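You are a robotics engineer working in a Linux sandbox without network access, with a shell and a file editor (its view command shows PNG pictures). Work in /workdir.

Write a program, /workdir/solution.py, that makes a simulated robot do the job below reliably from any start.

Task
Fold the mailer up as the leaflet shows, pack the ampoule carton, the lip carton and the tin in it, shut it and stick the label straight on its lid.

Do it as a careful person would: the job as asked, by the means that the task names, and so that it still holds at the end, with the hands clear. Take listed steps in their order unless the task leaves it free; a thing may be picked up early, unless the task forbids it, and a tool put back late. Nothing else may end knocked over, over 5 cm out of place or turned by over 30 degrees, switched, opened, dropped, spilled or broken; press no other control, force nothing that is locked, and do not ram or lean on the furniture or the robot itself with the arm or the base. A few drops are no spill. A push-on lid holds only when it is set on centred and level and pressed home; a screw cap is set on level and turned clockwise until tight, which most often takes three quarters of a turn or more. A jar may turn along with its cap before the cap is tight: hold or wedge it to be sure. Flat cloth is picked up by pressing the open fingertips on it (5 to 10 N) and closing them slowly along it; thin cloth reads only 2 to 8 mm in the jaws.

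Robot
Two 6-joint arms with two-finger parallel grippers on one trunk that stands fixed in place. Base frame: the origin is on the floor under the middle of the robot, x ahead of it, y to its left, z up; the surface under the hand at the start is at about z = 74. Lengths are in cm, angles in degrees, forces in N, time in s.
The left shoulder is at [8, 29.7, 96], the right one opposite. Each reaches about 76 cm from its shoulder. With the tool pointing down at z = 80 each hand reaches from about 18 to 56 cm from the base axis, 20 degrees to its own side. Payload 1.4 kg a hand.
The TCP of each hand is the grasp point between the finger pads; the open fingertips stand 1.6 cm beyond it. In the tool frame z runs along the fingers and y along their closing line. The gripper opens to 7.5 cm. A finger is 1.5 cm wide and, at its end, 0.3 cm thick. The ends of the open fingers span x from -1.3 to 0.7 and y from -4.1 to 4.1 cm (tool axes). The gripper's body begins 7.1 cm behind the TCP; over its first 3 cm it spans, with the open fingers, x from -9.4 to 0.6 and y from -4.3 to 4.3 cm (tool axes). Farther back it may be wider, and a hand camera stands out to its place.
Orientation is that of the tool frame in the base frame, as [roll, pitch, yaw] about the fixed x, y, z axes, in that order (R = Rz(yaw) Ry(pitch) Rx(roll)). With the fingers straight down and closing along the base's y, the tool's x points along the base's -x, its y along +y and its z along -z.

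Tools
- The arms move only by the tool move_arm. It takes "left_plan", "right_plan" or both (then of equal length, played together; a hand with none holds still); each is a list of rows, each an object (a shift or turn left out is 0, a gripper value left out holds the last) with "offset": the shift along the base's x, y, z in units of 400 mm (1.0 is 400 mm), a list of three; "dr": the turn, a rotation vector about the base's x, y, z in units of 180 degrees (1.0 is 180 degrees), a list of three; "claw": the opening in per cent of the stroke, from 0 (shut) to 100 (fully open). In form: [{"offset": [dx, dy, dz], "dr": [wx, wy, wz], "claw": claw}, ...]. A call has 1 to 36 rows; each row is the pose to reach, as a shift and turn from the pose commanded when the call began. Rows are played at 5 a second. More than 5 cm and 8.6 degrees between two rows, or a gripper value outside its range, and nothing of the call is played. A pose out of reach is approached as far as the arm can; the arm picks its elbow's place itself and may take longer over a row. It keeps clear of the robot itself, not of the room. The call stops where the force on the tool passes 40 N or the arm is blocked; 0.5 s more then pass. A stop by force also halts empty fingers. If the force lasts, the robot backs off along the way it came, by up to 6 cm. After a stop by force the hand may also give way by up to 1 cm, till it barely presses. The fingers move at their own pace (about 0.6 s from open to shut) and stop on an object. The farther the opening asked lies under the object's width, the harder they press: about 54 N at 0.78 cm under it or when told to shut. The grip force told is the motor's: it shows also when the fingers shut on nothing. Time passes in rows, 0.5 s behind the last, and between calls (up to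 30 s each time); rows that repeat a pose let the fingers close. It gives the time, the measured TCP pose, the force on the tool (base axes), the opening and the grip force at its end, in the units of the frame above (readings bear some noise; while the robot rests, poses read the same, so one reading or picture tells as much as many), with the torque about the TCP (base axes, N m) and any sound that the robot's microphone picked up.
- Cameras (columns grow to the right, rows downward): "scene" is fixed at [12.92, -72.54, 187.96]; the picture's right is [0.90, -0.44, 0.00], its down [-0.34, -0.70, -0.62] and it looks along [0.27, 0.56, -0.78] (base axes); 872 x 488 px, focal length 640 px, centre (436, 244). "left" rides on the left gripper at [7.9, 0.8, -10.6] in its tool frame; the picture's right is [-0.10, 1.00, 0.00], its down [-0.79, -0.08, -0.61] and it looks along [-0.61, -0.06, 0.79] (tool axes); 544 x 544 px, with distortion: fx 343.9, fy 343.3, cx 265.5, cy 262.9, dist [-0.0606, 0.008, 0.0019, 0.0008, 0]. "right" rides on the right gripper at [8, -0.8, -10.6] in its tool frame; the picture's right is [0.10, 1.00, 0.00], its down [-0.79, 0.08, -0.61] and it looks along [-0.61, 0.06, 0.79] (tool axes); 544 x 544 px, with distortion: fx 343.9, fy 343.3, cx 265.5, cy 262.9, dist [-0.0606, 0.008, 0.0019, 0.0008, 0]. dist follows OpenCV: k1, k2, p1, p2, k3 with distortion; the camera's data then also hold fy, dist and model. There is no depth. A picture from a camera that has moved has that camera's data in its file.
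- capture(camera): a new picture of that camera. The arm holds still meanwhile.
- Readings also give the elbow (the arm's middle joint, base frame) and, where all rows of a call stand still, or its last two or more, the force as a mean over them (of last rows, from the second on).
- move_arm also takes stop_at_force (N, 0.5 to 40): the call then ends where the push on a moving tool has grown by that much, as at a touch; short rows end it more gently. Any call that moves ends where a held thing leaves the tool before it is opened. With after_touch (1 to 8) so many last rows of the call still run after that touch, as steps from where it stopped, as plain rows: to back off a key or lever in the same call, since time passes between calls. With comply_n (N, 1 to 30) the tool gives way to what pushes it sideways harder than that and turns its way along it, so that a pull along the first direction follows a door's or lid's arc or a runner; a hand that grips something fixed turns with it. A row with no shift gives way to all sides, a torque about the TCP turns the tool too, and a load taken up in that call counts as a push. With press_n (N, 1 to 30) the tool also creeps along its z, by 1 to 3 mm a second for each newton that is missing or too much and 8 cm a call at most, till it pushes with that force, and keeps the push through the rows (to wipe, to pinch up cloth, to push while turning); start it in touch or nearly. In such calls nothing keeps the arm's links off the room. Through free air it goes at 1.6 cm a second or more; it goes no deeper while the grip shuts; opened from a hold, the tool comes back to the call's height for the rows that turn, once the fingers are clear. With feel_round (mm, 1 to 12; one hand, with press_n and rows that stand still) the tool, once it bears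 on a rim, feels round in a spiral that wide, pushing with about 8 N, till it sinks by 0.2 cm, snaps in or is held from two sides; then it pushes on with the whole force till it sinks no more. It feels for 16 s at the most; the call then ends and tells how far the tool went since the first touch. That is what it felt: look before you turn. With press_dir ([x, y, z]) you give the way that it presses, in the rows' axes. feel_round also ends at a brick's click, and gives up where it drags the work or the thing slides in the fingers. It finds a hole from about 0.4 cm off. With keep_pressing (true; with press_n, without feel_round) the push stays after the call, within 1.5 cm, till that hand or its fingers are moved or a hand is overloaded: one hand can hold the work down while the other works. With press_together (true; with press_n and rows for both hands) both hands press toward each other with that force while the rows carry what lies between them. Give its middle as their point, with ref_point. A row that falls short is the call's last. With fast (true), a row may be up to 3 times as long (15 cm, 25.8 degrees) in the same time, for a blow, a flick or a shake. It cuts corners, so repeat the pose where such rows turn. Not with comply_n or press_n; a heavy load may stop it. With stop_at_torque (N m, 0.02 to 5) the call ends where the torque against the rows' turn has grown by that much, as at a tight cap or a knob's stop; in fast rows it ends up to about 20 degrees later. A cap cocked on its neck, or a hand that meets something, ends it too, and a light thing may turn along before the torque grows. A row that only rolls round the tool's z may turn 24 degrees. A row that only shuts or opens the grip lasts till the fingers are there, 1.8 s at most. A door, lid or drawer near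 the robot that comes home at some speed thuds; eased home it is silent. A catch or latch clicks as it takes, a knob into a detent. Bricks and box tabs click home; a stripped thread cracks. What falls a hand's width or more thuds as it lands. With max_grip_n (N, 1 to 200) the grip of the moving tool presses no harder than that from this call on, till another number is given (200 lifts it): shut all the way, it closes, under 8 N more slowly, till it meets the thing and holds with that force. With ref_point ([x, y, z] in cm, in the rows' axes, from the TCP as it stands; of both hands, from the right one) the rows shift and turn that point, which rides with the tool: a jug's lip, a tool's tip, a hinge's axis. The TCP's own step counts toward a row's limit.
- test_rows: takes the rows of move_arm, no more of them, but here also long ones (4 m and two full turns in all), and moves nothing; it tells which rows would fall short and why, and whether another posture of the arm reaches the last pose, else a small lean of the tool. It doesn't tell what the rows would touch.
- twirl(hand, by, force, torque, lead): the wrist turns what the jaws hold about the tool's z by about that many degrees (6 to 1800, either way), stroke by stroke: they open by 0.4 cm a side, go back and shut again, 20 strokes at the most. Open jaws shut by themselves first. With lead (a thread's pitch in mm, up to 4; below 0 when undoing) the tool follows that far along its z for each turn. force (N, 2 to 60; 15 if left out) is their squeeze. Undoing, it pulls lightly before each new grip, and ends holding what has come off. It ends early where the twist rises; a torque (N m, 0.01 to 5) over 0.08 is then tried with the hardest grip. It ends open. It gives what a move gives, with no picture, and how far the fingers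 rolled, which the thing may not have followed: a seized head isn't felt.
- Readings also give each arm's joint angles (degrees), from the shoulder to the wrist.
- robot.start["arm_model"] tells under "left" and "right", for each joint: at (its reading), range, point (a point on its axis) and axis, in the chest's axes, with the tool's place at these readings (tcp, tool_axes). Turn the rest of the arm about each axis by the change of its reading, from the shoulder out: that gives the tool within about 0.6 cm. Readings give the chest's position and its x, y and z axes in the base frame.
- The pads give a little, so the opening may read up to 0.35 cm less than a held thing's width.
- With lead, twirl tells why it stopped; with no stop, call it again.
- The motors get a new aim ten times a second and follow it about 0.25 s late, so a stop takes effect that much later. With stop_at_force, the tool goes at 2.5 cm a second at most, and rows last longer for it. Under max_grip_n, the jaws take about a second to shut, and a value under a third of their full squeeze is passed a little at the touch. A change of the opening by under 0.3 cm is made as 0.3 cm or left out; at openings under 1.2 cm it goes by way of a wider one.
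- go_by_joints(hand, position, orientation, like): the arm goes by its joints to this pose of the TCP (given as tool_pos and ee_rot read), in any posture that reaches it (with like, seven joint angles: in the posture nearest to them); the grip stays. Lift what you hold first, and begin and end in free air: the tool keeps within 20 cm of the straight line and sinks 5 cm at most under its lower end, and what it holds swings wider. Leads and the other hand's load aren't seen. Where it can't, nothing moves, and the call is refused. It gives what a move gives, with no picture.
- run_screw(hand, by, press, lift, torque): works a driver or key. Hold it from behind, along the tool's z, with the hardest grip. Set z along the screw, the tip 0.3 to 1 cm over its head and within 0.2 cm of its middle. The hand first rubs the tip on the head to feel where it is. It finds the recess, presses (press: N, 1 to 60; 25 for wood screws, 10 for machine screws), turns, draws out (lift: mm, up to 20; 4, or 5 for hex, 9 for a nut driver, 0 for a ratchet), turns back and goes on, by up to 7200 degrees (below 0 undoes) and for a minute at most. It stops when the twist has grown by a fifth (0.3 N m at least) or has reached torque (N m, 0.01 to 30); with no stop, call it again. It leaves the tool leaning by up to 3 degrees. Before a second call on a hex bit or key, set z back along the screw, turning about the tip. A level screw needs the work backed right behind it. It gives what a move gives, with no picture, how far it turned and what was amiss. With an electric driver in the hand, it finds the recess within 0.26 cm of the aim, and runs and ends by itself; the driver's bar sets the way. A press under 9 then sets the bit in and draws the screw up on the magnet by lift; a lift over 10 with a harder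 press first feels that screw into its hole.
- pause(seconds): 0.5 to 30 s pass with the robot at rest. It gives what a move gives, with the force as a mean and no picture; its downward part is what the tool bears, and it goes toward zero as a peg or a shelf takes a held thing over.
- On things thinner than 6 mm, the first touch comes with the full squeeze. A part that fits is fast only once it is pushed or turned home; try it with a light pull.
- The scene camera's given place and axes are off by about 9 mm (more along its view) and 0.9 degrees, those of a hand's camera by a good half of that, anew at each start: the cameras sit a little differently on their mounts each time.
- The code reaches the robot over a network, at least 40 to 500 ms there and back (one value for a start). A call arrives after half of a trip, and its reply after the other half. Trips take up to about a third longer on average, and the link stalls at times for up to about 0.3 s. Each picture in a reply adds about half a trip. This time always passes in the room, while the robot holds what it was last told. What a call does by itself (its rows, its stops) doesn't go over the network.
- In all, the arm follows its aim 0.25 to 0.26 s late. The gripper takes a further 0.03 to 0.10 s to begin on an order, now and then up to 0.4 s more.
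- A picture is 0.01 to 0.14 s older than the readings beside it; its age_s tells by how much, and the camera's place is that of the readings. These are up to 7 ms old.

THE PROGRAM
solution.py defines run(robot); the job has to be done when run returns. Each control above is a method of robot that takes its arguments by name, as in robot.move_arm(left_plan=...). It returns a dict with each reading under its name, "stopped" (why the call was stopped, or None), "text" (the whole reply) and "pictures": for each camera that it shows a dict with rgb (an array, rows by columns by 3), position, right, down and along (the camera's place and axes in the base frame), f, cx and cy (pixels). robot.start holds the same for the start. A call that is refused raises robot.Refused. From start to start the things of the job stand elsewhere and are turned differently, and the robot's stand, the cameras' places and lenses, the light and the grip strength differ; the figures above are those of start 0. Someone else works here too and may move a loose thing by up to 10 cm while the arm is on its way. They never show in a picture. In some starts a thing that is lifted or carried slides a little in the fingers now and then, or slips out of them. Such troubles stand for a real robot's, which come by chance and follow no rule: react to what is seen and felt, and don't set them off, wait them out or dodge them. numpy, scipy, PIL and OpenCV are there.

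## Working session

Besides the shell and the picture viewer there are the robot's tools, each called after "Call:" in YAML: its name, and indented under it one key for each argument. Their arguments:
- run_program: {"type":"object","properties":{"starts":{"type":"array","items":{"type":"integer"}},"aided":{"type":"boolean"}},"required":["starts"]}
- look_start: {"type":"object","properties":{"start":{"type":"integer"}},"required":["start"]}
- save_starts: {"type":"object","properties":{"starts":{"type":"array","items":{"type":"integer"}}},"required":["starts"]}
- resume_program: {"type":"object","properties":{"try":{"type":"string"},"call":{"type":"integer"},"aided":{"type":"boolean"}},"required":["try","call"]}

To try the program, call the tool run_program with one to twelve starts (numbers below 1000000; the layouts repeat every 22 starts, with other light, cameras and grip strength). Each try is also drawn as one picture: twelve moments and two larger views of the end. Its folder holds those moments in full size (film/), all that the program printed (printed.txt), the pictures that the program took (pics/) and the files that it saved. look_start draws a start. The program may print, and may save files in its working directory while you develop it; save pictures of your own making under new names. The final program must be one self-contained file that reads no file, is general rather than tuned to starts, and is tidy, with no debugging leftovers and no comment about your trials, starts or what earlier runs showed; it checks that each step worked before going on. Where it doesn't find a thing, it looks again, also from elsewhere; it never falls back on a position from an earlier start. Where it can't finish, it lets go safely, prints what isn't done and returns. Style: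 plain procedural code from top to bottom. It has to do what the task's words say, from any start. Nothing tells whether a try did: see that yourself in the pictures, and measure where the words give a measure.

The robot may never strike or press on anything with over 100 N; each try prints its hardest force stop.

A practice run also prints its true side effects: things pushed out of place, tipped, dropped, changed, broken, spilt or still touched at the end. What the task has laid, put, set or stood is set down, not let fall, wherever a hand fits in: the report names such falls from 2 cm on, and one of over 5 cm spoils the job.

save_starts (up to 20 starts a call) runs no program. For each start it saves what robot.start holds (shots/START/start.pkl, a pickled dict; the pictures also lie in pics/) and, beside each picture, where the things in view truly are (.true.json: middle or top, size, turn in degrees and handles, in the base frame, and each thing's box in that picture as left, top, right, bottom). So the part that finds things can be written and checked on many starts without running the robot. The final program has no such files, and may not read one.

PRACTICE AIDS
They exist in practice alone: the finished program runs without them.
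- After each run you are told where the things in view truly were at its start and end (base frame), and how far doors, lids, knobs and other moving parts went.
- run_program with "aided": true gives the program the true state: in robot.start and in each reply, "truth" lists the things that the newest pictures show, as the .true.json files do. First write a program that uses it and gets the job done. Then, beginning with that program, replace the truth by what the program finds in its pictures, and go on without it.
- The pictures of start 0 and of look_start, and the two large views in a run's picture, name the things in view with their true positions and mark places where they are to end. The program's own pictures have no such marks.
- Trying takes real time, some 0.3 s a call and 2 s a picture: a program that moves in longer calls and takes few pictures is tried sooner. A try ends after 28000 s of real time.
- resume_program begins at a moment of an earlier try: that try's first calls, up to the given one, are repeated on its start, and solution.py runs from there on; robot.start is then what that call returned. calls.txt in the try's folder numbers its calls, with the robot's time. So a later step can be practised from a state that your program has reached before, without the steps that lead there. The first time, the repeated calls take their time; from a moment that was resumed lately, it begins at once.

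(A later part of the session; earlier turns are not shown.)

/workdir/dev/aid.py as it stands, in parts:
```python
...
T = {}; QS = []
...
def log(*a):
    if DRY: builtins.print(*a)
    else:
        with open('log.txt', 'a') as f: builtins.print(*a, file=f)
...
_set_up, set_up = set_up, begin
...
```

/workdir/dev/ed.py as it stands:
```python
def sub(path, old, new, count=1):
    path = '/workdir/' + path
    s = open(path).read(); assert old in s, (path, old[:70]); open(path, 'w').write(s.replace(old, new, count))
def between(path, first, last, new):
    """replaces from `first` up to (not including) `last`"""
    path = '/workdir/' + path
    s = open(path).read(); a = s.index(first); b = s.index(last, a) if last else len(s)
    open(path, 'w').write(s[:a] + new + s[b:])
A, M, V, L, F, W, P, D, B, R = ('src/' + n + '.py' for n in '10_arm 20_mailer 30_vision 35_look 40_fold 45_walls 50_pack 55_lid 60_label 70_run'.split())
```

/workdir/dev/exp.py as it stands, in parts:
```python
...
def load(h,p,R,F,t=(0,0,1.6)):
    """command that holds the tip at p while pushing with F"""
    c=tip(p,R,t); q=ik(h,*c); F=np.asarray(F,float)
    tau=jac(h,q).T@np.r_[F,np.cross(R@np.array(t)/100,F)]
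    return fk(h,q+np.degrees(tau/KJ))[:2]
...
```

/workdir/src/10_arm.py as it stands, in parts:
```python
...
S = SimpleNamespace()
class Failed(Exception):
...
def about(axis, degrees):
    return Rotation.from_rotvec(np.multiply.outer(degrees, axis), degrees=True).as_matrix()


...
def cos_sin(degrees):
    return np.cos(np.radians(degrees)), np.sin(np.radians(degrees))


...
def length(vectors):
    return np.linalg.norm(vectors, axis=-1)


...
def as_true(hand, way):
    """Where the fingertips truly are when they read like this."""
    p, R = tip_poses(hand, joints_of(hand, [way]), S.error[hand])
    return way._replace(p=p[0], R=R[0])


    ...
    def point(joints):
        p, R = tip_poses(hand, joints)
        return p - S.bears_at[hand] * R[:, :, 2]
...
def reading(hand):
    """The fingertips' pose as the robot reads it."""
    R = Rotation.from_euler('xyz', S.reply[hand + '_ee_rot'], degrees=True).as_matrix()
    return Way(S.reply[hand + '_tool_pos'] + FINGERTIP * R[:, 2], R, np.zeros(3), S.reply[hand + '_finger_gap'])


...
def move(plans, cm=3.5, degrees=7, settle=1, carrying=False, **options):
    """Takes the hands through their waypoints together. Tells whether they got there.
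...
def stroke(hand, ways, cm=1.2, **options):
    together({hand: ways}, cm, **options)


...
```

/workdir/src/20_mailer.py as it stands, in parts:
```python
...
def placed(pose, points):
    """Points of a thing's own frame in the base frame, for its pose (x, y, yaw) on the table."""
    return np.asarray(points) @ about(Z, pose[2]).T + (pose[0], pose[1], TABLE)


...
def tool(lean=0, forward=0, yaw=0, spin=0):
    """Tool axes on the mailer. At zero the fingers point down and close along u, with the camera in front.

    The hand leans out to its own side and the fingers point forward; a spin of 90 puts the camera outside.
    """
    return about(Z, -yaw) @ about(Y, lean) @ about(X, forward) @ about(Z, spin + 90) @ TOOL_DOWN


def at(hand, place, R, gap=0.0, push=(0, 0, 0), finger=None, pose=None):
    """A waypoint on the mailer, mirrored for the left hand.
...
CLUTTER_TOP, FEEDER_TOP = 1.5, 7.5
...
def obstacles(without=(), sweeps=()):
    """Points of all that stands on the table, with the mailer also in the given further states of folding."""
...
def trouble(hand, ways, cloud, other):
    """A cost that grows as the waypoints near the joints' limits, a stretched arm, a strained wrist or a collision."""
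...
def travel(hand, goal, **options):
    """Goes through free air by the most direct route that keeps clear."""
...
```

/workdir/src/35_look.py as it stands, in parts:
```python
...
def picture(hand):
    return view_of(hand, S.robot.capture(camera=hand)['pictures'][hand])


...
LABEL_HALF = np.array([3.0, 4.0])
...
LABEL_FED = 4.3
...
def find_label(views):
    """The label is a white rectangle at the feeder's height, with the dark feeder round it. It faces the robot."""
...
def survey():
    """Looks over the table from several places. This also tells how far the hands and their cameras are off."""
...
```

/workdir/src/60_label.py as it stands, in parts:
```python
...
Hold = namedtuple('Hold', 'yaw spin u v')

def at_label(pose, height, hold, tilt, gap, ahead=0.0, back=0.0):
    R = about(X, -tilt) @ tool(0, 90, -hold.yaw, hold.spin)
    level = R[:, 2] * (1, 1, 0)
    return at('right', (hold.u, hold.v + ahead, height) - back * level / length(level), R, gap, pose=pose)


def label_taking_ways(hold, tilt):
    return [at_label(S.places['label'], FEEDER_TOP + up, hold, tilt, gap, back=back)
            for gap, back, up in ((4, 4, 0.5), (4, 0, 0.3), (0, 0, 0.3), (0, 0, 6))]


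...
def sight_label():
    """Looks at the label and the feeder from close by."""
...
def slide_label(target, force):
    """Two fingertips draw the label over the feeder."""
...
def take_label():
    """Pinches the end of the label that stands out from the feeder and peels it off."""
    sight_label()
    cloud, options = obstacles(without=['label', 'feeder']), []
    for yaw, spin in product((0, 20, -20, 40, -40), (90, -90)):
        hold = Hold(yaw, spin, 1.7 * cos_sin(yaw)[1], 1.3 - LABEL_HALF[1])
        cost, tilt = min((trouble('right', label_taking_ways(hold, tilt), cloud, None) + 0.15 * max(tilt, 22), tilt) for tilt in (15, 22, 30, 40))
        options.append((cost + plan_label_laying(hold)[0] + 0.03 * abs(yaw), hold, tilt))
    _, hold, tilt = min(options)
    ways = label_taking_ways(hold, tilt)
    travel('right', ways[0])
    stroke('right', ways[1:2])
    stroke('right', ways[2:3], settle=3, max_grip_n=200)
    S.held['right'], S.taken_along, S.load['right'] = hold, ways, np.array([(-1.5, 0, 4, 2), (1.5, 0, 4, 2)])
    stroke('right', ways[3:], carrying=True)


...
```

View /workdir/v/a.png

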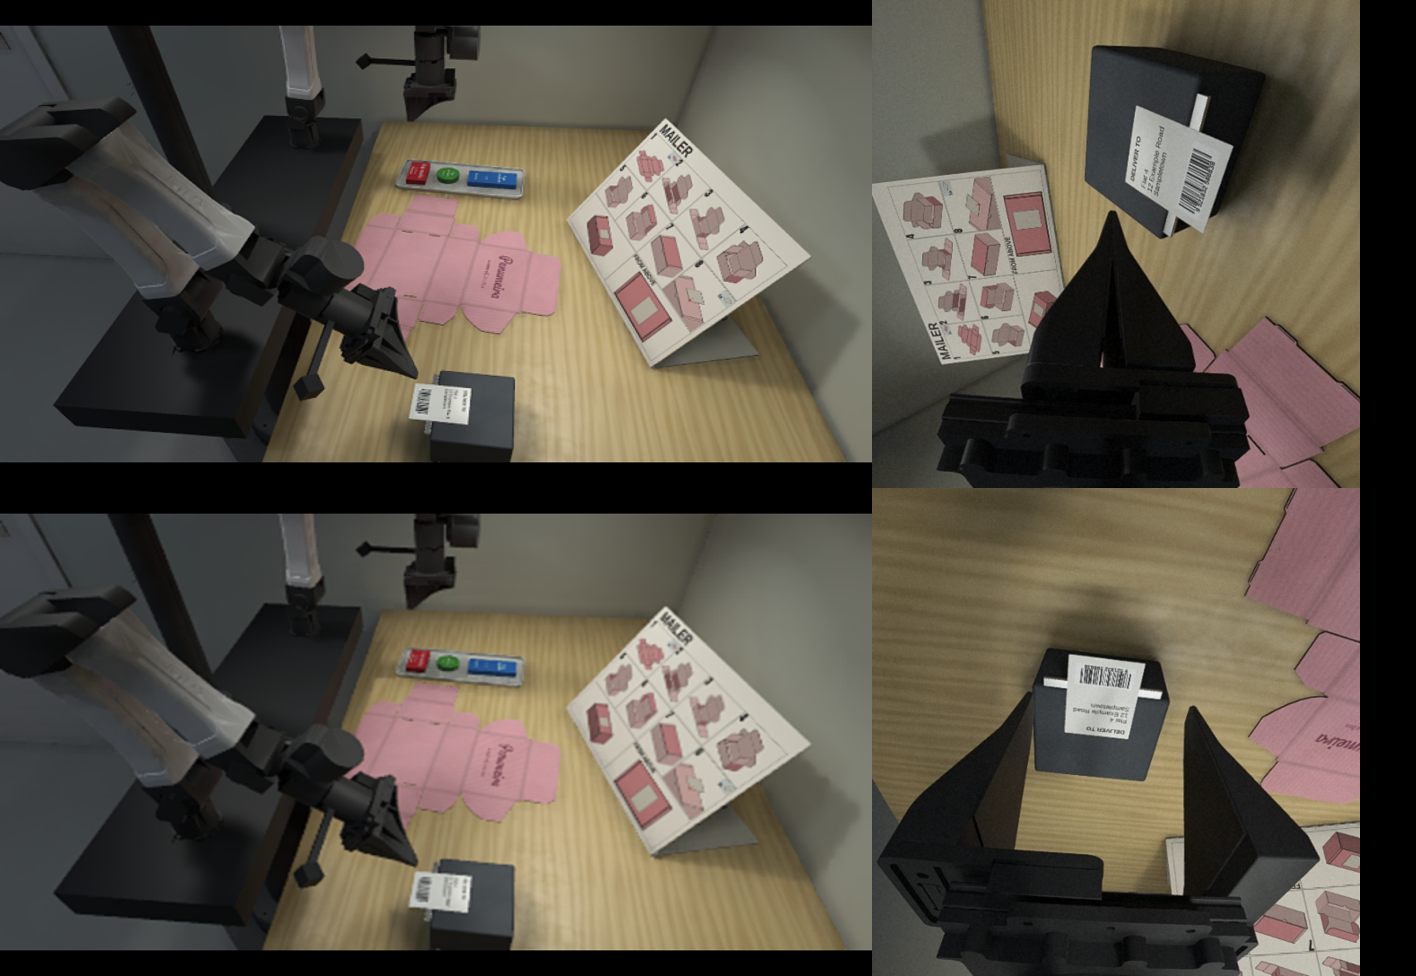

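```bash
cd /workdir && cat > dev/t_ls3.py <<'EOF'
def run(robot):
    set_up(robot); survey()
    sight_label()
    k = int(round(T['label']['centre'][0] * 10))
    yaw = {421: 20, 418: 20, 558: -20}.get(k, 20)
    hold = Hold(yaw, 90, 1.7 * cos_sin(yaw)[1], DEPTH - LABEL_HALF[1]); cloud = obstacles(without=['label', 'feeder'])
    cost, tilt = min((trouble('right', label_taking_ways(hold, tilt), cloud, None) + 0.15 * max(tilt, 22), tilt) for tilt in (15, 22, 30, 40))
    log(hold, tilt, cost)
    ways = label_taking_ways(hold, tilt)
    travel('right', ways[0]); stroke('right', ways[1:2]); stroke('right', ways[2:3], settle=3, max_grip_n=200)
    def show():
        picture('right'); t = T['label']; L = S.places['label']
        tip = (as_true('right', reading('right')).p - placed(L, np.zeros(3))) @ about(Z, L[2])
        c = (np.array(t['centre']) - placed(L, np.zeros(3))) @ about(Z, L[2])
        log('    tip', tip, 'label', c, 'dist %.2f' % length(c - tip), t['yaw'], t['tilt'], t['foot_top_z'], S.reply['right_finger_gap'], S.reply['right_grasp_force'], S.reply['right_ft_force'])
    show()
    for ahead, up in PATH:
        move({'right': [at_label(S.places['label'], FEEDER_TOP + up, hold, tilt, 0, ahead)]}, cm=1.2); show()
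VERBOSE = 0
DEPTH, PATH = 1.3, [(0, 1.2), (0, 2.1), (0, 3.3), (0, 4.5), (0, 6)]
EOF
dev/mk dev/t_ls3.py
```

```text
(no output)
```

Call:
run_program:
  starts: [9,12]
  aided: true

```text
start 9: the program ran to its end; ended at 45 s after 29 calls; force stops 0; side effects: none; picture: runs/082_start9/film.png
truly, at the start (base frame, cm): mailer middle [32.8, 0.9, 74.1], turned -99.0 degrees; ampoule carton middle [49.1, 32.3, 75.2], turned -93.0 degrees; mailer inside top [33.2, 0.8, 74.3], turned -99.0 degrees; lip carton middle [31.2, 33.9, 75.2], turned -93.0 degrees; tin middle [38.4, 33.3, 75.2], turned -95.0 degrees; label middle [42.1, -36.4, 81.5], turned -92.0 degrees; mailer front wall middle [23.9, 2.2, 74.1], turned to 0.0 degrees (shut 90.0, open 0.0); mailer right front ear middle [22.1, -10.1, 74.1], turned to -0.0 degrees (shut 90.0, open 0.0); mailer right outer wall middle [30.7, -12.7, 74.1], turned to -0.0 degrees (shut 90.0, open 0.0); mailer left inner wall middle [36.0, 21.8, 74.1], turned to 0.0 degrees (shut 90.0, open 0.0); mailer left wall top middle [35.5, 18.1, 74.1], turned to 0.0 degrees (shut 90.0, open 0.0); mailer left outer wall middle [34.9, 14.4, 74.1], turned to -0.0 degrees (shut 90.0, open 0.0); mailer left front ear middle [25.9, 14.6, 74.1], turned to -0.0 degrees (shut 90.0, open 0.0); mailer back wall middle [41.7, -0.5, 74.1], turned to -0.0 degrees (shut 90.0, open 0.0); mailer right wall top middle [30.1, -16.4, 74.1], turned to 0.0 degrees (shut 90.0, open 0.0); mailer right back ear middle [39.7, -12.9, 74.1], turned to 0.0 degrees (shut 90.0, open 0.0)
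truly, at the end (base frame, cm): mailer middle [32.8, 0.9, 74.1], turned -99.0 degrees; ampoule carton middle [49.1, 32.3, 75.2], turned -93.0 degrees; mailer inside top [33.2, 0.8, 74.3], turned -99.0 degrees; lip carton middle [31.2, 33.9, 75.2], turned -93.0 degrees; tin middle [38.4, 33.3, 75.2], turned -95.0 degrees; label middle [42.1, -36.4, 81.5], turned -92.0 degrees; label feeder middle [46.4, -36.6, 77.7], turned -92.0 degrees; mailer left inner wall middle [36.0, 21.8, 74.1], turned to 0.0 degrees (shut 90.0, open 0.0); mailer left wall top middle [35.5, 18.1, 74.1], turned to 0.0 degrees (shut 90.0, open 0.0); mailer right inner wall middle [29.5, -20.1, 74.1], turned to 0.0 degrees (shut 90.0, open 0.0); goods tray middle [41.6, 33.0, 74.6], turned -95.0 degrees; mailer left outer wall middle [34.9, 14.4, 74.1], turned to -0.0 degrees (shut 90.0, open 0.0); mailer left front ear middle [25.9, 14.6, 74.1], turned to -0.0 degrees (shut 90.0, open 0.0); mailer right wall top middle [30.1, -16.4, 74.1], turned to 0.0 degrees (shut 90.0, open 0.0); mailer right back ear middle [39.7, -12.9, 74.1], turned to 0.0 degrees (shut 90.0, open 0.0); mailer right outer wall middle [30.7, -12.7, 74.1], turned to -0.0 degrees (shut 90.0, open 0.0)
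truly, parts that move: mailer front wall turns from 90 (shut) to 0 (open) degrees: 0 at the start, 0 to 0 on the way, 0 at the end; mailer right front ear turns from 90 (shut) to 0 (open) degrees: -0 at the start, -0 to -0 on the way, -0 at the end; mailer right outer wall turns from 90 (shut) to 0 (open) degrees: -0 at the start, -0 to -0 on the way, -0 at the end; mailer left inner wall turns from 90 (shut) to 0 (open) degrees: 0 at the start, 0 to 0 on the way, 0 at the end; mailer left wall top turns from 90 (shut) to 0 (open) degrees: 0 at the start, 0 to 0 on the way, 0 at the end; mailer left outer wall turns from 90 (shut) to 0 (open) degrees: -0 at the start, -0 to -0 on the way, -0 at the end; mailer left front ear turns from 90 (shut) to 0 (open) degrees: -0 at the start, -0 to -0 on the way, -0 at the end; mailer back wall turns from 90 (shut) to 0 (open) degrees: -0 at the start, -0 to -0 on the way, -0 at the end

start 12: the program ran to its end; ended at 45 s after 29 calls; force stops 0; side effects: gift label is still touched; picture: runs/082_start12/film.png
truly, at the start (base frame, cm): mailer middle [47.5, 3.6, 74.1], turned -51.0 degrees; ampoule carton middle [58.2, 39.4, 75.2], turned -93.0 degrees; mailer inside top [47.8, 3.8, 74.3], turned -51.0 degrees; lip carton middle [40.3, 41.0, 75.2], turned -93.0 degrees; tin middle [47.6, 40.3, 75.2], turned -95.0 degrees; label middle [55.8, -28.7, 81.5], turned -79.0 degrees; mailer front wall middle [40.5, -2.1, 74.1], turned to 0.0 degrees (shut 90.0, open 0.0); mailer left front ear middle [32.7, 7.6, 74.1], turned to -0.0 degrees (shut 90.0, open 0.0); mailer right front ear middle [48.5, -11.8, 74.1], turned to -0.0 degrees (shut 90.0, open 0.0); mailer left outer wall middle [38.9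, 14.2, 74.1], turned to -0.0 degrees (shut 90.0, open 0.0); mailer left wall top middle [36.5, 17.1, 74.1], turned to -0.0 degrees (shut 90.0, open 0.0); mailer left inner wall middle [34.2, 20.0, 74.1], turned to 0.0 degrees (shut 90.0, open 0.0); mailer right outer wall middle [56.2, -7.1, 74.1], turned to -0.0 degrees (shut 90.0, open 0.0); mailer left back ear middle [46.6, 18.9, 74.1], turned to 0.0 degrees (shut 90.0, open 0.0); mailer back wall middle [54.6, 9.3, 74.1], turned to -0.0 degrees (shut 90.0, open 0.0); mailer right wall top middle [58.6, -10.0, 74.1], turned to 0.0 degrees (shut 90.0, open 0.0)
truly, at the end (base frame, cm): mailer middle [47.5, 3.6, 74.1], turned -51.0 degrees; ampoule carton middle [58.2, 39.4, 75.2], turned -93.0 degrees; mailer inside top [47.8, 3.8, 74.3], turned -51.0 degrees; lip carton middle [40.3, 41.0, 75.2], turned -93.0 degrees; tin middle [47.6, 40.3, 75.2], turned -95.0 degrees; label middle [55.4, -28.8, 86.3], turned -79.0 degrees; label feeder middle [60.0, -27.9, 77.7], turned -79.0 degrees; mailer right front ear middle [48.5, -11.8, 74.1], turned to -0.0 degrees (shut 90.0, open 0.0); mailer left inner wall middle [34.2, 20.0, 74.1], turned to 0.0 degrees (shut 90.0, open 0.0); mailer right inner wall middle [60.9, -12.9, 74.1], turned to 0.0 degrees (shut 90.0, open 0.0); mailer left wall top middle [36.5, 17.1, 74.1], turned to -0.0 degrees (shut 90.0, open 0.0); mailer right wall top middle [58.6, -10.0, 74.1], turned to 0.0 degrees (shut 90.0, open 0.0); mailer left outer wall middle [38.9, 14.2, 74.1], turned to -0.0 degrees (shut 90.0, open 0.0); mailer right outer wall middle [56.2, -7.1, 74.1], turned to -0.0 degrees (shut 90.0, open 0.0); mailer left back ear middle [46.6, 18.9, 74.1], turned to 0.0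 degrees (shut 90.0, open 0.0); mailer left front ear middle [32.7, 7.6, 74.1], turned to -0.0 degrees (shut 90.0, open 0.0)
truly, parts that move: mailer front wall turns from 90 (shut) to 0 (open) degrees: 0 at the start, 0 to 0 on the way, 0 at the end; mailer left front ear turns from 90 (shut) to 0 (open) degrees: -0 at the start, -0 to -0 on the way, -0 at the end; mailer right front ear turns from 90 (shut) to 0 (open) degrees: -0 at the start, -0 to -0 on the way, -0 at the end; mailer left outer wall turns from 90 (shut) to 0 (open) degrees: -0 at the start, -0 to -0 on the way, -0 at the end; mailer left wall top turns from 90 (shut) to 0 (open) degrees: -0 at the start, -0 to -0 on the way, -0 at the end; mailer left inner wall turns from 90 (shut) to 0 (open) degrees: 0 at the start, 0 to 0 on the way, 0 at the end; mailer right outer wall turns from 90 (shut) to 0 (open) degrees: -0 at the start, -0 to -0 on the way, -0 at the end; mailer left back ear turns from 90 (shut) to 0 (open) degrees: 0 at the start, 0 to 0 on the way, 0 at the end
```

```bash
cd /workdir && for k in 9 12; do grep -v "fit \|cap " runs/082_start$k/log.txt | cut -c1-220; done
```

```text
   label True [ 42.06 -36.58 -92.65] [ 42.1 -36.4 -92. ]
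   label True [ 42.45 -36.78 -92.54] [ 42.1 -36.4 -92. ]
Hold(yaw=20, spin=90, u=np.float64(0.5814342436536368), v=np.float64(-2.7)) 40 7.292982004910215
    tip [ 0.39 -3.14  7.22] label [-0.36 -0.37  7.5 ] dist 2.89 -92.0 0 [81.4, 81.6] 0.0 37.8 [-3.3, 0.7, 0.8]
    tip [ 0.68 -2.57  9.1 ] label [-0.36 -0.37  7.5 ] dist 2.91 -92.0 0 [81.4, 81.6] 0.0 37.5 [-0.2, 0.9, -2.1]
    tip [ 0.66 -2.55  9.88] label [-0.36 -0.37  7.5 ] dist 3.38 -92.0 0 [81.4, 81.6] 0.0 37.9 [-0.4, 1.4, -2.8]
    tip [ 0.64 -2.7  10.96] label [-0.36 -0.37  7.5 ] dist 4.29 -92.0 0 [81.4, 81.6] 0.0 37.3 [-0.1, 0.9, -2.9]
    tip [ 0.55 -2.74 12.13] label [-0.36 -0.37  7.5 ] dist 5.28 -92.0 0 [81.4, 81.6] 0.0 37.4 [0.1, 1.3, -3.2]
    tip [ 0.59 -2.71 13.71] label [-0.36 -0.37  7.5 ] dist 6.71 -92.0 0 [81.4, 81.6] 0.0 37.2 [-0.9, 1.8, -3.4]
   label True [ 55.29 -28.52 -77.76] [ 55.8 -28.7 -79. ]
   label True [ 55.39 -28.67 -79.04] [ 55.8 -28.7 -79. ]
Hold(yaw=-20, spin=90, u=np.float64(-0.5814342436536368), v=np.float64(-2.7)) 22 3.3
    tip [-0.45 -2.67  7.77] label [0.13 0.49 8.  ] dist 3.22 -79.0 0 [81.5, 82.5] 0.02 51.8 [-1.7, 0.7, 2.5]
    tip [-0.5  -2.67  8.8 ] label [0.11 0.39 8.5 ] dist 3.13 -79.0 13 [81.5, 83.5] 0.02 52.4 [2.2, 0.7, -4.1]
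    tip [-0.46 -2.79  9.58] label [0.07 0.2  8.9 ] dist 3.11 -79.0 20 [81.5, 84.3] 0.02 52.0 [1.9, 0.7, -3.4]
    tip [-0.51 -2.73 10.71] label [0.15 0.08 9.6 ] dist 3.09 -79.0 28 [81.8, 85.4] 0.02 52.1 [2.3, 0.4, -3.4]
    tip [-0.52 -2.74 11.97] label [ 0.13 -0.02 10.8 ] dist 3.03 -79.0 28 [83.0, 86.6] 0.02 52.2 [1.8, 1.4, -3.2]
    tip [-0.5  -2.75 13.43] label [ 0.13 -0.02 12.3 ] dist 3.02 -79.0 28 [84.4, 88.1] 0.02 51.7 [1.8, 0.4, -3.3]
```

```bash
cd /workdir && python3 - <<'EOF'
from PIL import Image
import glob
o=Image.new('RGB',(1500,1000))
for r,k in enumerate((9,12)):
    ps=sorted(glob.glob(f'runs/082_start{k}/pics/*_right.png'))[-6:]
    for c,p in enumerate(ps[:3]): o.paste(Image.open(p).convert('RGB').crop((130,100,410,380)).resize((500,500),Image.LANCZOS).point(lambda x:min(255,int(255*(x/255)**0.6))),(500*c,500*r))
o.save('v/a.png')
EOF
```

```text
(no output)
```

View /workdir/v/a.png

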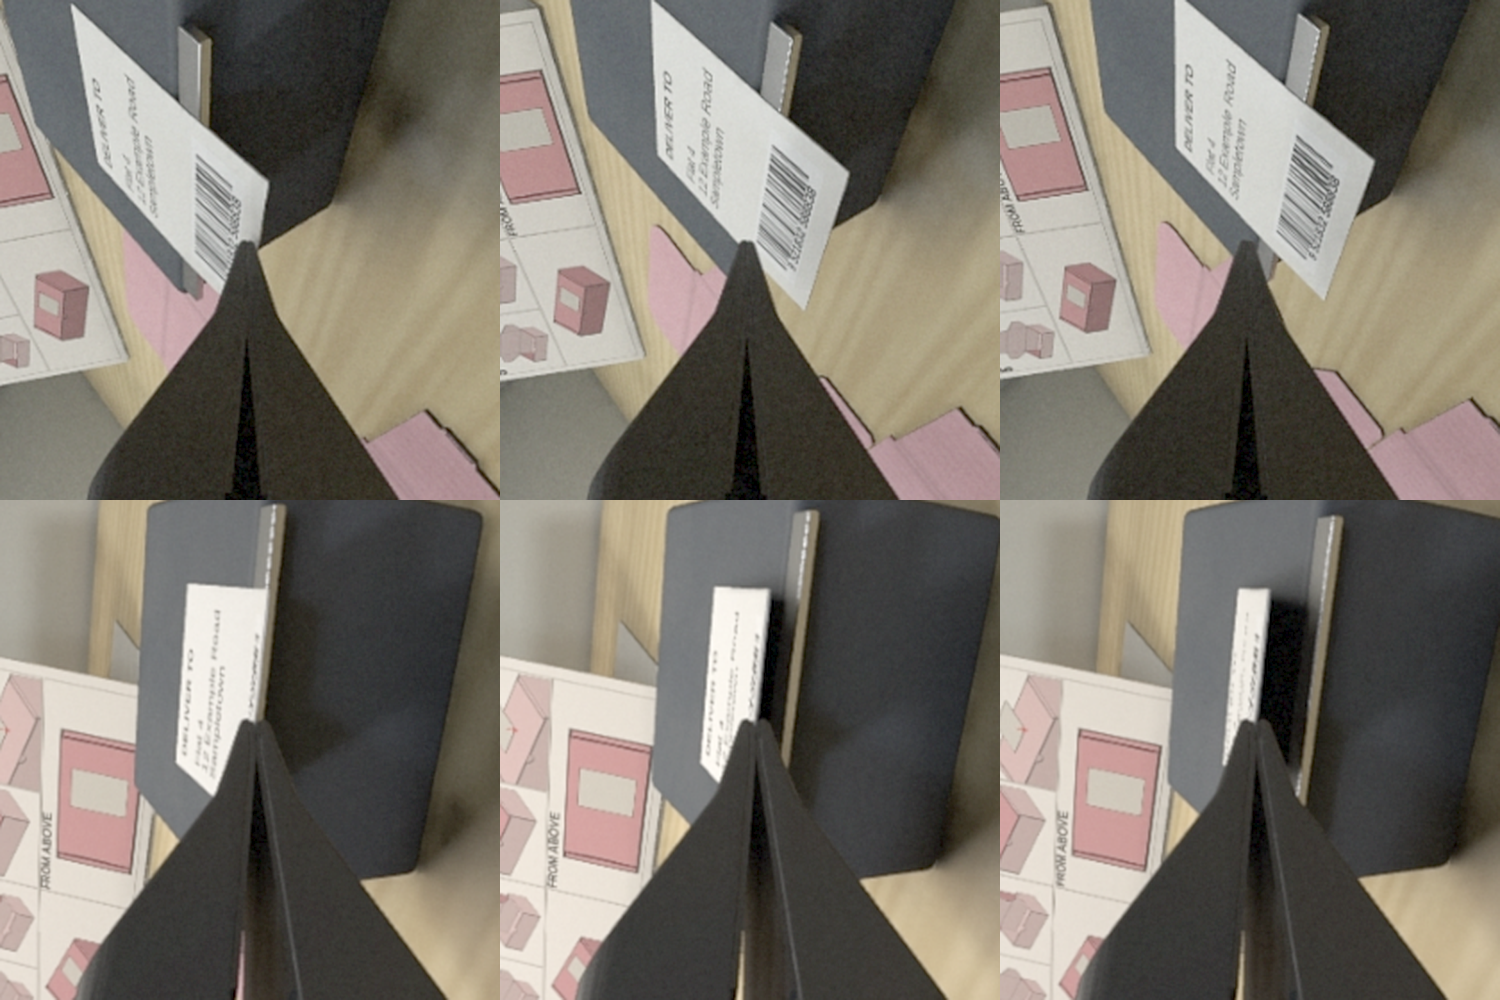

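```bash
cd /workdir && python3 - <<'EOF'
import sys; sys.path.insert(0,'dev')
from ed import *
sub(B,'''def at_label(pose, height, hold, tilt, gap, ahead=0.0, back=0.0):
    R = about(X, -tilt) @ tool(0, 90, -hold.yaw, hold.spin)
    level = R[:, 2] * (1, 1, 0)
    return at('right', (hold.u, hold.v + ahead, height) - back * level / length(level), R, gap, pose=pose)


def label_taking_ways(hold, tilt):
    return [at_label(S.places['label'], FEEDER_TOP + up, hold, tilt, gap, back=back)
            for gap, back, up in ((4, 4, 0.5), (4, 0, 0.3), (0, 0, 0.3), (0, 0, 6))]
''','''def at_label(pose, height, hold, tilt, gap, ahead=0.0, back=0.0, finger=None):
    R = about(X, -tilt) @ tool(0, 90, -hold.yaw, hold.spin)
    level = R[:, 2] * (1, 1, 0)
    return at('right', (hold.u, hold.v + ahead, height) - back * level / length(level), R, gap, finger=finger, pose=pose)


def label_taking_ways(hold, tilt):
    """The lower finger goes in under the label and lifts its end; only then does the upper one come down on it."""
    under = -0.8 - 1.7 * np.tan(np.radians(tilt))
    return [at_label(S.places['label'], FEEDER_TOP + up, hold, tilt, gap, ahead, back, -Z) for gap, ahead, back, up in
            ((5, 0, 3.5, under), (5, 0, 0, under), (3, 0, 0, 0.2), (0, 0, 0, 0.5), (0, 1.5, 0, 6))]
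''')
sub(B,'''        hold = Hold(yaw, spin, 1.7 * cos_sin(yaw)[1], 1.3 - LABEL_HALF[1])
''','''        hold = Hold(yaw, spin, 1.7 * cos_sin(yaw)[1], 1.4 - LABEL_HALF[1])
''')
sub(B,'''    stroke('right', ways[1:2])
    stroke('right', ways[2:3], settle=3, max_grip_n=200)
    S.held['right'], S.taken_along, S.load['right'] = hold, ways, np.array([(-1.5, 0, 4, 2), (1.5, 0, 4, 2)])
    stroke('right', ways[3:], carrying=True)
''','''    stroke('right', ways[1:2])
    stroke('right', ways[2:4], cm=0.6, settle=3, max_grip_n=200)
    S.held['right'], S.taken_along, S.load['right'] = hold, ways, np.array([(-1.5, 0, 4, 2), (1.5, 0, 4, 2)])
    stroke('right', ways[4:], carrying=True)
''')
EOF
cat > dev/t_ls3.py <<'EOF'
def rel():
    F, L = S.places['feeder'], S.places['label']
    log('   rel', (placed(L, np.zeros(3)) - placed(F, np.zeros(3))) @ about(Z, F[2]), L[2] - F[2], 'feeder', F, T['label'])
def run(robot):
    set_up(robot); survey()
    sight_label()
    k = int(round(T['label']['centre'][0] * 10))
    yaw, spin, tilt = {421: (20, 90, 40), 418: (20, 90, 40), 558: (-20, 90, 40), 417: (40, -90, 30)}.get(k, (20, 90, 22))
    hold = Hold(yaw, spin, 1.7 * cos_sin(yaw)[1], 1.4 - LABEL_HALF[1]); cloud = obstacles(without=['label', 'feeder'])
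    log(hold, tilt, [round(trouble('right', label_taking_ways(hold, tilt), cloud, None), 1) for tilt in (15, 22, 30, 40)])
    ways = label_taking_ways(hold, tilt)
    def show():
        v = picture('right'); t = T['label']; L = S.places['label']
        tip = (as_true('right', reading('right')).p - placed(L, np.zeros(3))) @ about(Z, L[2])
        c = (np.array(t['centre']) - placed(L, np.zeros(3))) @ about(Z, L[2])
        log('    tip', tip, 'label', c, 'dist %.2f' % length(c - tip), t['yaw'], t['tilt'], t['foot_top_z'], S.reply['right_finger_gap'], S.reply['right_grasp_force'], S.reply['right_ft_force'])
        return v
    travel('right', ways[0]); stroke('right', ways[1:2]); show()
    stroke('right', ways[2:4], cm=0.6, settle=3, max_grip_n=200); show()
    stroke('right', ways[4:]); v = show(); L = S.places['label']; find_label([v]); S.places['label'] = L
    def way(angle, gap=0.0, back=0.0, up=0.0):
        c, s = np.multiply(cos_sin(angle), LABEL_HALF[1] - hold.v)
        return at_label(L, FEEDER_TOP + s + up, hold, tilt, gap, 4.5 + LABEL_HALF[1] - hold.v - c, back)
    stroke('right', [way(tilt + 5, up=1.3)]); stroke('right', [way(a) for a in np.linspace(tilt + 5, 7, 6)], cm=0.6); show()
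    stroke('right', [way(7, 1), way(7, 1, 3), way(7, 1, 3, 6)], cm=0.6); show()
    sight_label(); rel()
    for force in (0.5, 3):
        F = S.places['feeder']
        slide_label(np.r_[placed(F, (0, -LABEL_FED, 0))[:2], F[2]], force)
        sight_label(); rel()
EOF
dev/mk dev/t_ls3.py
```

```text
(no output)
```

Call:
run_program:
  starts: [9,10,12]
  aided: true

```text
start 9: the program crashed; ended at 59 s after 31 calls; force stops 0; side effects: gift label is still touched; picture: runs/083_start9/film.png
truly, at the start (base frame, cm): mailer middle [32.8, 0.9, 74.1], turned -99.0 degrees; ampoule carton middle [49.1, 32.3, 75.2], turned -93.0 degrees; mailer inside top [33.2, 0.8, 74.3], turned -99.0 degrees; lip carton middle [31.2, 33.9, 75.2], turned -93.0 degrees; tin middle [38.4, 33.3, 75.2], turned -95.0 degrees; label middle [42.1, -36.4, 81.5], turned -92.0 degrees; mailer front wall middle [23.9, 2.2, 74.1], turned to 0.0 degrees (shut 90.0, open 0.0); mailer right front ear middle [22.1, -10.1, 74.1], turned to -0.0 degrees (shut 90.0, open 0.0); mailer right outer wall middle [30.7, -12.7, 74.1], turned to -0.0 degrees (shut 90.0, open 0.0); mailer left inner wall middle [36.0, 21.8, 74.1], turned to 0.0 degrees (shut 90.0, open 0.0); mailer left wall top middle [35.5, 18.1, 74.1], turned to 0.0 degrees (shut 90.0, open 0.0); mailer left outer wall middle [34.9, 14.4, 74.1], turned to -0.0 degrees (shut 90.0, open 0.0); mailer left front ear middle [25.9, 14.6, 74.1], turned to -0.0 degrees (shut 90.0, open 0.0); mailer back wall middle [41.7, -0.5, 74.1], turned to -0.0 degrees (shut 90.0, open 0.0); mailer right wall top middle [30.1, -16.4, 74.1], turned to 0.0 degrees (shut 90.0, open 0.0); mailer right back ear middle [39.7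, -12.9, 74.1], turned to 0.0 degrees (shut 90.0, open 0.0)
truly, at the end (base frame, cm): mailer middle [32.8, 0.9, 74.1], turned -99.0 degrees; ampoule carton middle [49.1, 32.3, 75.2], turned -93.0 degrees; mailer inside top [33.2, 0.8, 74.3], turned -99.0 degrees; lip carton middle [31.2, 33.9, 75.2], turned -93.0 degrees; tin middle [38.4, 33.3, 75.2], turned -95.0 degrees; label middle [35.5, -33.1, 87.9], turned -180.0 degrees; label feeder middle [46.4, -36.6, 77.7], turned -92.0 degrees; mailer left inner wall middle [36.0, 21.8, 74.1], turned to 0.0 degrees (shut 90.0, open 0.0); mailer left wall top middle [35.5, 18.1, 74.1], turned to 0.0 degrees (shut 90.0, open 0.0); goods tray middle [41.6, 33.0, 74.6], turned -95.0 degrees; mailer left outer wall middle [34.9, 14.4, 74.1], turned to -0.0 degrees (shut 90.0, open 0.0); mailer left front ear middle [25.9, 14.6, 74.1], turned to -0.0 degrees (shut 90.0, open 0.0); mailer right inner wall middle [29.5, -20.1, 74.1], turned to 0.0 degrees (shut 90.0, open 0.0); mailer right wall top middle [30.1, -16.4, 74.1], turned to 0.0 degrees (shut 90.0, open 0.0); mailer left back ear middle [43.5, 11.8, 74.1], turned to 0.0 degrees (shut 90.0, open 0.0); mailer right back ear middle [39.7, -12.9, 74.1], turned to 0.0 degrees (shut 90.0, open 0.0)
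truly, parts that move: mailer front wall turns from 90 (shut) to 0 (open) degrees: 0 at the start, 0 to 0 on the way, 0 at the end; mailer right front ear turns from 90 (shut) to 0 (open) degrees: -0 at the start, -0 to -0 on the way, -0 at the end; mailer right outer wall turns from 90 (shut) to 0 (open) degrees: -0 at the start, -0 to -0 on the way, -0 at the end; mailer left inner wall turns from 90 (shut) to 0 (open) degrees: 0 at the start, 0 to 0 on the way, 0 at the end; mailer left wall top turns from 90 (shut) to 0 (open) degrees: 0 at the start, 0 to 0 on the way, 0 at the end; mailer left outer wall turns from 90 (shut) to 0 (open) degrees: -0 at the start, -0 to -0 on the way, -0 at the end; mailer left front ear turns from 90 (shut) to 0 (open) degrees: -0 at the start, -0 to -0 on the way, -0 at the end; mailer back wall turns from 90 (shut) to 0 (open) degrees: -0 at the start, -0 to -0 on the way, -0 at the end
Traceback (most recent call last):
  File "solution.py", line 2552, in run
    sight_label(); rel()
    ~~~~~~~~~~~^^
  File "solution.py", line 2140, in sight_label
    raise Failed('the label is no longer where it was')
<run_path>.Failed: the label is no longer where it was

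start 10: the program crashed; ended at 27 s after 15 calls; force stops 0; side effects: none; picture: runs/083_start10/film.png
truly, at the start (base frame, cm): mailer middle [41.5, 10.0, 74.1], turned 138.0 degrees; ampoule carton middle [49.7, 43.6, 75.2], turned -85.0 degrees; mailer inside top [41.2, 9.7, 74.3], turned 138.0 degrees; lip carton middle [31.7, 42.7, 75.2], turned -85.0 degrees; tin middle [39.0, 43.0, 75.2], turned -87.0 degrees; label middle [41.8, -27.6, 81.5], turned -81.0 degrees; label feeder middle [46.1, -27.0, 77.7], turned -81.0 degrees; mailer right front ear middle [38.3, 25.0, 74.1], turned to -0.0 degrees (shut 90.0, open 0.0); mailer right inner wall middle [25.9, 24.3, 74.1], turned to 0.0 degrees (shut 90.0, open 0.0); mailer right wall top middle [28.6, 21.8, 74.1], turned to 0.0 degrees (shut 90.0, open 0.0); mailer right outer wall middle [31.3, 19.3, 74.1], turned to -0.0 degrees (shut 90.0, open 0.0); goods tray middle [42.2, 43.2, 74.6], turned -87.0 degrees; mailer right back ear middle [26.2, 11.9, 74.1], turned to 0.0 degrees (shut 90.0, open 0.0); mailer front wall middle [47.6, 16.7, 74.1], turned to 0.0 degrees (shut 90.0, open 0.0); mailer left lid wing middle [38.0, -11.1, 74.1], turned to 0.0 degrees (shut 90.0, open 0.0); mailer tuck flap middle [23.6, -9.5, 74.1], turned to -0.0 degrees (shut 90.0, open 0.0)
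truly, at the end (base frame, cm): mailer middle [41.5, 10.0, 74.1], turned 138.0 degrees; ampoule carton middle [49.7, 43.6, 75.2], turned -85.0 degrees; mailer inside top [41.2, 9.7, 74.3], turned 138.0 degrees; lip carton middle [31.7, 42.7, 75.2], turned -85.0 degrees; tin middle [39.0, 43.0, 75.2], turned -87.0 degrees; label middle [41.8, -27.6, 81.5], turned -81.0 degrees; label feeder middle [46.1, -27.0, 77.7], turned -81.0 degrees; mailer right wall top middle [28.6, 21.8, 74.1], turned to 0.0 degrees (shut 90.0, open 0.0); mailer right inner wall middle [25.9, 24.3, 74.1], turned to 0.0 degrees (shut 90.0, open 0.0); mailer right front ear middle [38.3, 25.0, 74.1], turned to -0.0 degrees (shut 90.0, open 0.0); mailer right outer wall middle [31.3, 19.3, 74.1], turned to -0.0 degrees (shut 90.0, open 0.0); mailer left lid wing middle [38.0, -11.1, 74.1], turned to 0.0 degrees (shut 90.0, open 0.0); mailer right back ear middle [26.2, 11.9, 74.1], turned to 0.0 degrees (shut 90.0, open 0.0); mailer tuck flap middle [23.6, -9.5, 74.1], turned to -0.0 degrees (shut 90.0, open 0.0); goods tray middle [42.2, 43.2, 74.6], turned -87.0 degrees; mailer front wall middle [47.6, 16.7, 74.1], turned to 0.0 degrees (shut 90.0, open 0.0)
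truly, parts that move: mailer right front ear turns from 90 (shut) to 0 (open) degrees: -0 at the start, -0 to -0 on the way, -0 at the end; mailer right inner wall turns from 90 (shut) to 0 (open) degrees: 0 at the start, 0 to 0 on the way, 0 at the end; mailer right wall top turns from 90 (shut) to 0 (open) degrees: 0 at the start, 0 to 0 on the way, 0 at the end; mailer right outer wall turns from 90 (shut) to 0 (open) degrees: -0 at the start, -0 to -0 on the way, -0 at the end; mailer right back ear turns from 90 (shut) to 0 (open) degrees: 0 at the start, 0 to 0 on the way, 0 at the end; mailer front wall turns from 90 (shut) to 0 (open) degrees: 0 at the start, 0 to 0 on the way, 0 at the end; mailer left lid wing turns from 90 (shut) to 0 (open) degrees: 0 at the start, 0 to 0 on the way, 0 at the end; mailer tuck flap turns from 90 (shut) to 0 (open) degrees: -0 at the start, -0 to -0 on the way, -0 at the end
Traceback (most recent call last):
  File "solution.py", line 2532, in run
    sight_label()
    ~~~~~~~~~~~^^
  File "solution.py", line 2140, in sight_label
    raise Failed('the label is no longer where it was')
<run_path>.Failed: the label is no longer where it was

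start 12: the program crashed; ended at 58 s after 30 calls; force stops 0; side effects: none; picture: runs/083_start12/film.png
truly, at the start (base frame, cm): mailer middle [47.5, 3.6, 74.1], turned -51.0 degrees; ampoule carton middle [58.2, 39.4, 75.2], turned -93.0 degrees; mailer inside top [47.8, 3.8, 74.3], turned -51.0 degrees; lip carton middle [40.3, 41.0, 75.2], turned -93.0 degrees; tin middle [47.6, 40.3, 75.2], turned -95.0 degrees; label middle [55.8, -28.7, 81.5], turned -79.0 degrees; mailer front wall middle [40.5, -2.1, 74.1], turned to 0.0 degrees (shut 90.0, open 0.0); mailer left front ear middle [32.7, 7.6, 74.1], turned to -0.0 degrees (shut 90.0, open 0.0); mailer right front ear middle [48.5, -11.8, 74.1], turned to -0.0 degrees (shut 90.0, open 0.0); mailer left outer wall middle [38.9, 14.2, 74.1], turned to -0.0 degrees (shut 90.0, open 0.0); mailer left wall top middle [36.5, 17.1, 74.1], turned to -0.0 degrees (shut 90.0, open 0.0); mailer left inner wall middle [34.2, 20.0, 74.1], turned to 0.0 degrees (shut 90.0, open 0.0); mailer right outer wall middle [56.2, -7.1, 74.1], turned to -0.0 degrees (shut 90.0, open 0.0); mailer left back ear middle [46.6, 18.9, 74.1], turned to 0.0 degrees (shut 90.0, open 0.0); mailer back wall middle [54.6, 9.3, 74.1], turned to -0.0 degrees (shut 90.0, open 0.0); mailer right wall top middle [58.6, -10.0, 74.1], turned to 0.0 degrees (shut 90.0, open 0.0)
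truly, at the end (base frame, cm): mailer middle [47.5, 3.6, 74.1], turned -51.0 degrees; ampoule carton middle [58.2, 39.4, 75.2], turned -93.0 degrees; mailer inside top [47.8, 3.8, 74.3], turned -51.0 degrees; label middle [59.9, -27.9, 81.5], turned -79.0 degrees; label feeder middle [60.0, -27.9, 77.7], turned -79.0 degrees; mailer left inner wall middle [34.2, 20.0, 74.1], turned to 0.0 degrees (shut 90.0, open 0.0); mailer left wall top middle [36.5, 17.1, 74.1], turned to -0.0 degrees (shut 90.0, open 0.0); mailer right front ear middle [48.5, -11.8, 74.1], turned to -0.0 degrees (shut 90.0, open 0.0); mailer left outer wall middle [38.9, 14.2, 74.1], turned to -0.0 degrees (shut 90.0, open 0.0); mailer left back ear middle [46.6, 18.9, 74.1], turned to 0.0 degrees (shut 90.0, open 0.0); mailer right inner wall middle [60.9, -12.9, 74.1], turned to 0.0 degrees (shut 90.0, open 0.0); mailer right wall top middle [58.6, -10.0, 74.1], turned to 0.0 degrees (shut 90.0, open 0.0); mailer left front ear middle [32.7, 7.6, 74.1], turned to -0.0 degrees (shut 90.0, open 0.0); mailer right outer wall middle [56.2, -7.1, 74.1], turned to -0.0 degrees (shut 90.0, open 0.0); mailer left lid wing middle [54.0, 24.0, 74.1], turned to 0.0 degrees (shut 90.0, open 0.0); goods tray middle [50.8, 40.1, 74.6], turned -95.0 degrees
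truly, parts that move: mailer front wall turns from 90 (shut) to 0 (open) degrees: 0 at the start, 0 to 0 on the way, 0 at the end; mailer left front ear turns from 90 (shut) to 0 (open) degrees: -0 at the start, -0 to -0 on the way, -0 at the end; mailer right front ear turns from 90 (shut) to 0 (open) degrees: -0 at the start, -0 to -0 on the way, -0 at the end; mailer left outer wall turns from 90 (shut) to 0 (open) degrees: -0 at the start, -0 to -0 on the way, -0 at the end; mailer left wall top turns from 90 (shut) to 0 (open) degrees: -0 at the start, -0 to -0 on the way, -0 at the end; mailer left inner wall turns from 90 (shut) to 0 (open) degrees: 0 at the start, 0 to 0 on the way, 0 at the end; mailer right outer wall turns from 90 (shut) to 0 (open) degrees: -0 at the start, -0 to -0 on the way, -0 at the end; mailer left back ear turns from 90 (shut) to 0 (open) degrees: 0 at the start, 0 to 0 on the way, 0 at the end
Traceback (most recent call last):
  File "solution.py", line 2552, in run
    sight_label(); rel()
    ~~~~~~~~~~~^^
  File "solution.py", line 2140, in sight_label
    raise Failed('the label is no longer where it was')
<run_path>.Failed: the label is no longer where it was
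```

```bash
cd /workdir && for k in 9 10 12; do grep -v "fit \|cap \|true_up" runs/083_start$k/log.txt | cut -c1-220 | sed 's/| .*//'; done
```

```text
   label True [ 42.05 -36.59 -92.68] [ 42.1 -36.4 -92. ]
   label True [ 42.45 -36.78 -92.59] [ 42.1 -36.4 -92. ]
Hold(yaw=20, spin=90, u=np.float64(0.5814342436536368), v=np.float64(-2.6)) 40 [np.float64(1020.9), np.float64(50.0), np.float64(0.4), 0.0]
  TRAVEL right run room 0.4 margin -1 cloud 0.4 ball 47 row 21/22 at [39. 10.  6.] table 9.7 beam 3.3 arm 45.8
#18 run r tip 36.2 14.5 7.4 err 0.1 0.3 0.2 F 0 -3 1 g5.11 
    tip [ 0.69 -0.69  7.39] label [-0.37 -0.37  7.5 ] dist 1.11 -92.0 0 [81.4, 81.6] 5.11 0.1 [-3.5, 0.1, 1.2]
#20 run r tip 36.6 13.1 8.2 err 0.3 0.5 0.2 F -1 2 3 g0.04 
    tip [ 0.91 -2.1   8.24] label [-0.28 -0.16  8.4 ] dist 2.27 -92.0 1 [81.5, 83.3] 0.04 53.0 [1.7, 0.9, 3.1]
#22 run r tip 36.5 14.6 14.0 err 0.4 0.5 0.5 F 1 -1 -3 g0.04 
    tip [ 0.99 -0.61 14.04] label [-0.02  0.75 12.4 ] dist 2.35 -92.0 42 [83.8, 89.1] 0.04 52.9 [-1.2, -0.9, -2.6]
   label False [ 42.45 -36.78 -92.59] [ 43.2 -36.8 -92. ]
#24 run r tip 35.9 19.4 13.5 err 0.3 0.5 0.1 F 0 -3 2 g0.04 
#25 run r tip 36.2 17.4 8.6 err 0.4 0.3 0.3 F -0 0 2 g0.04 
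    tip [1.02 2.25 8.61] label [-0.18  4.24  8.6 ] dist 2.32 -92.0 6 [81.5, 83.7] 0.04 53.2 [0.2, 0.1, 2.3]
#27 run r tip 37.7 15.0 14.8 err 0.3 0.5 0.5 F -2 -1 -4 g1.04 
    tip [ 2.25 -0.33 14.81] label [ 1.09  0.7  12.8 ] dist 2.54 -92.0 42 [84.1, 89.4] 1.04 0.1 [-0.5, 2.2, -3.5]
   label False [ 42.45 -36.78 -92.59] [  35.5  -33.1 -180. ]
   label True [ 41.57 -27.79 -81.9 ] [ 41.8 -27.6 -81. ]
   label False [ 41.57 -27.79 -81.9 ] [ 41.8 -27.6 -81. ]
   label True [ 55.28 -28.56 -77.66] [ 55.8 -28.7 -79. ]
   label True [ 55.38 -28.6  -78.62] [ 55.8 -28.7 -79. ]
Hold(yaw=-20, spin=90, u=np.float64(-0.5814342436536368), v=np.float64(-2.6)) 40 [np.float64(1000.6), 0.0, 0.0, 0.0]
  TRAVEL right run room 0.4 margin 11 cloud 0.4 ball 47 row 24/25 at [ 25. -17.   6.] table 7.8 beam 9.9 arm 37.4
#17 run r tip 29.2 -14.6 7.0 err 0.1 -0.1 -0.1 F -2 -3 2 g5.1 
    tip [-0.51 -1.03  7.05] label [0.18 0.39 7.5 ] dist 1.64 -79.0 0 [81.4, 81.6] 5.1 0.0 [-3.5, -0.5, 2.1]
#19 run r tip 28.6 -15.6 8.3 err 0.2 0.3 0.3 F 1 2 2 g0.02 
    tip [-0.6  -2.23  8.31] label [0.12 0.6  8.4 ] dist 2.92 -79.0 1 [81.5, 83.3] 0.02 51.8 [2.5, 0.6, 2.3]
#21 run r tip 29.1 -14.7 13.5 err 0.0 -0.1 -0.0 F -0 -0 -3 g0.02 
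    tip [-0.5  -1.19 13.47] label [ 0.16  0.8  11.5 ] dist 2.87 -79.0 45 [82.7, 88.3] 0.02 52.1 [-0.3, 0.0, -2.8]
   label False [ 55.38 -28.6  -78.62] [ 56.2 -28.6 -79. ]
#23 run r tip 31.3 -10.4 13.2 err -0.0 -0.2 -0.3 F -2 -5 2 g0.02 
#24 run r tip 30.6 -11.8 8.3 err 0.1 0.0 0.0 F 1 1 2 g0.02 
    tip [-0.52  2.03  8.32] label [0.16 4.88 8.4 ] dist 2.93 -79.0 0 [81.5, 83.3] 0.02 52.3 [1.1, 0.2, 2.5]
#26 run r tip 28.0 -13.6 14.3 err -0.1 0.1 0.0 F 0 -0 -2 g0.91 
    tip [-2.01 -0.75 14.32] label [0.2  4.57 7.5 ] dist 8.93 -79.0 0 [81.5, 81.6] 0.91 0.1 [0.3, -0.4, -2.4]
   label False [ 55.38 -28.6  -78.62] [ 59.9 -27.9 -79. ]
```

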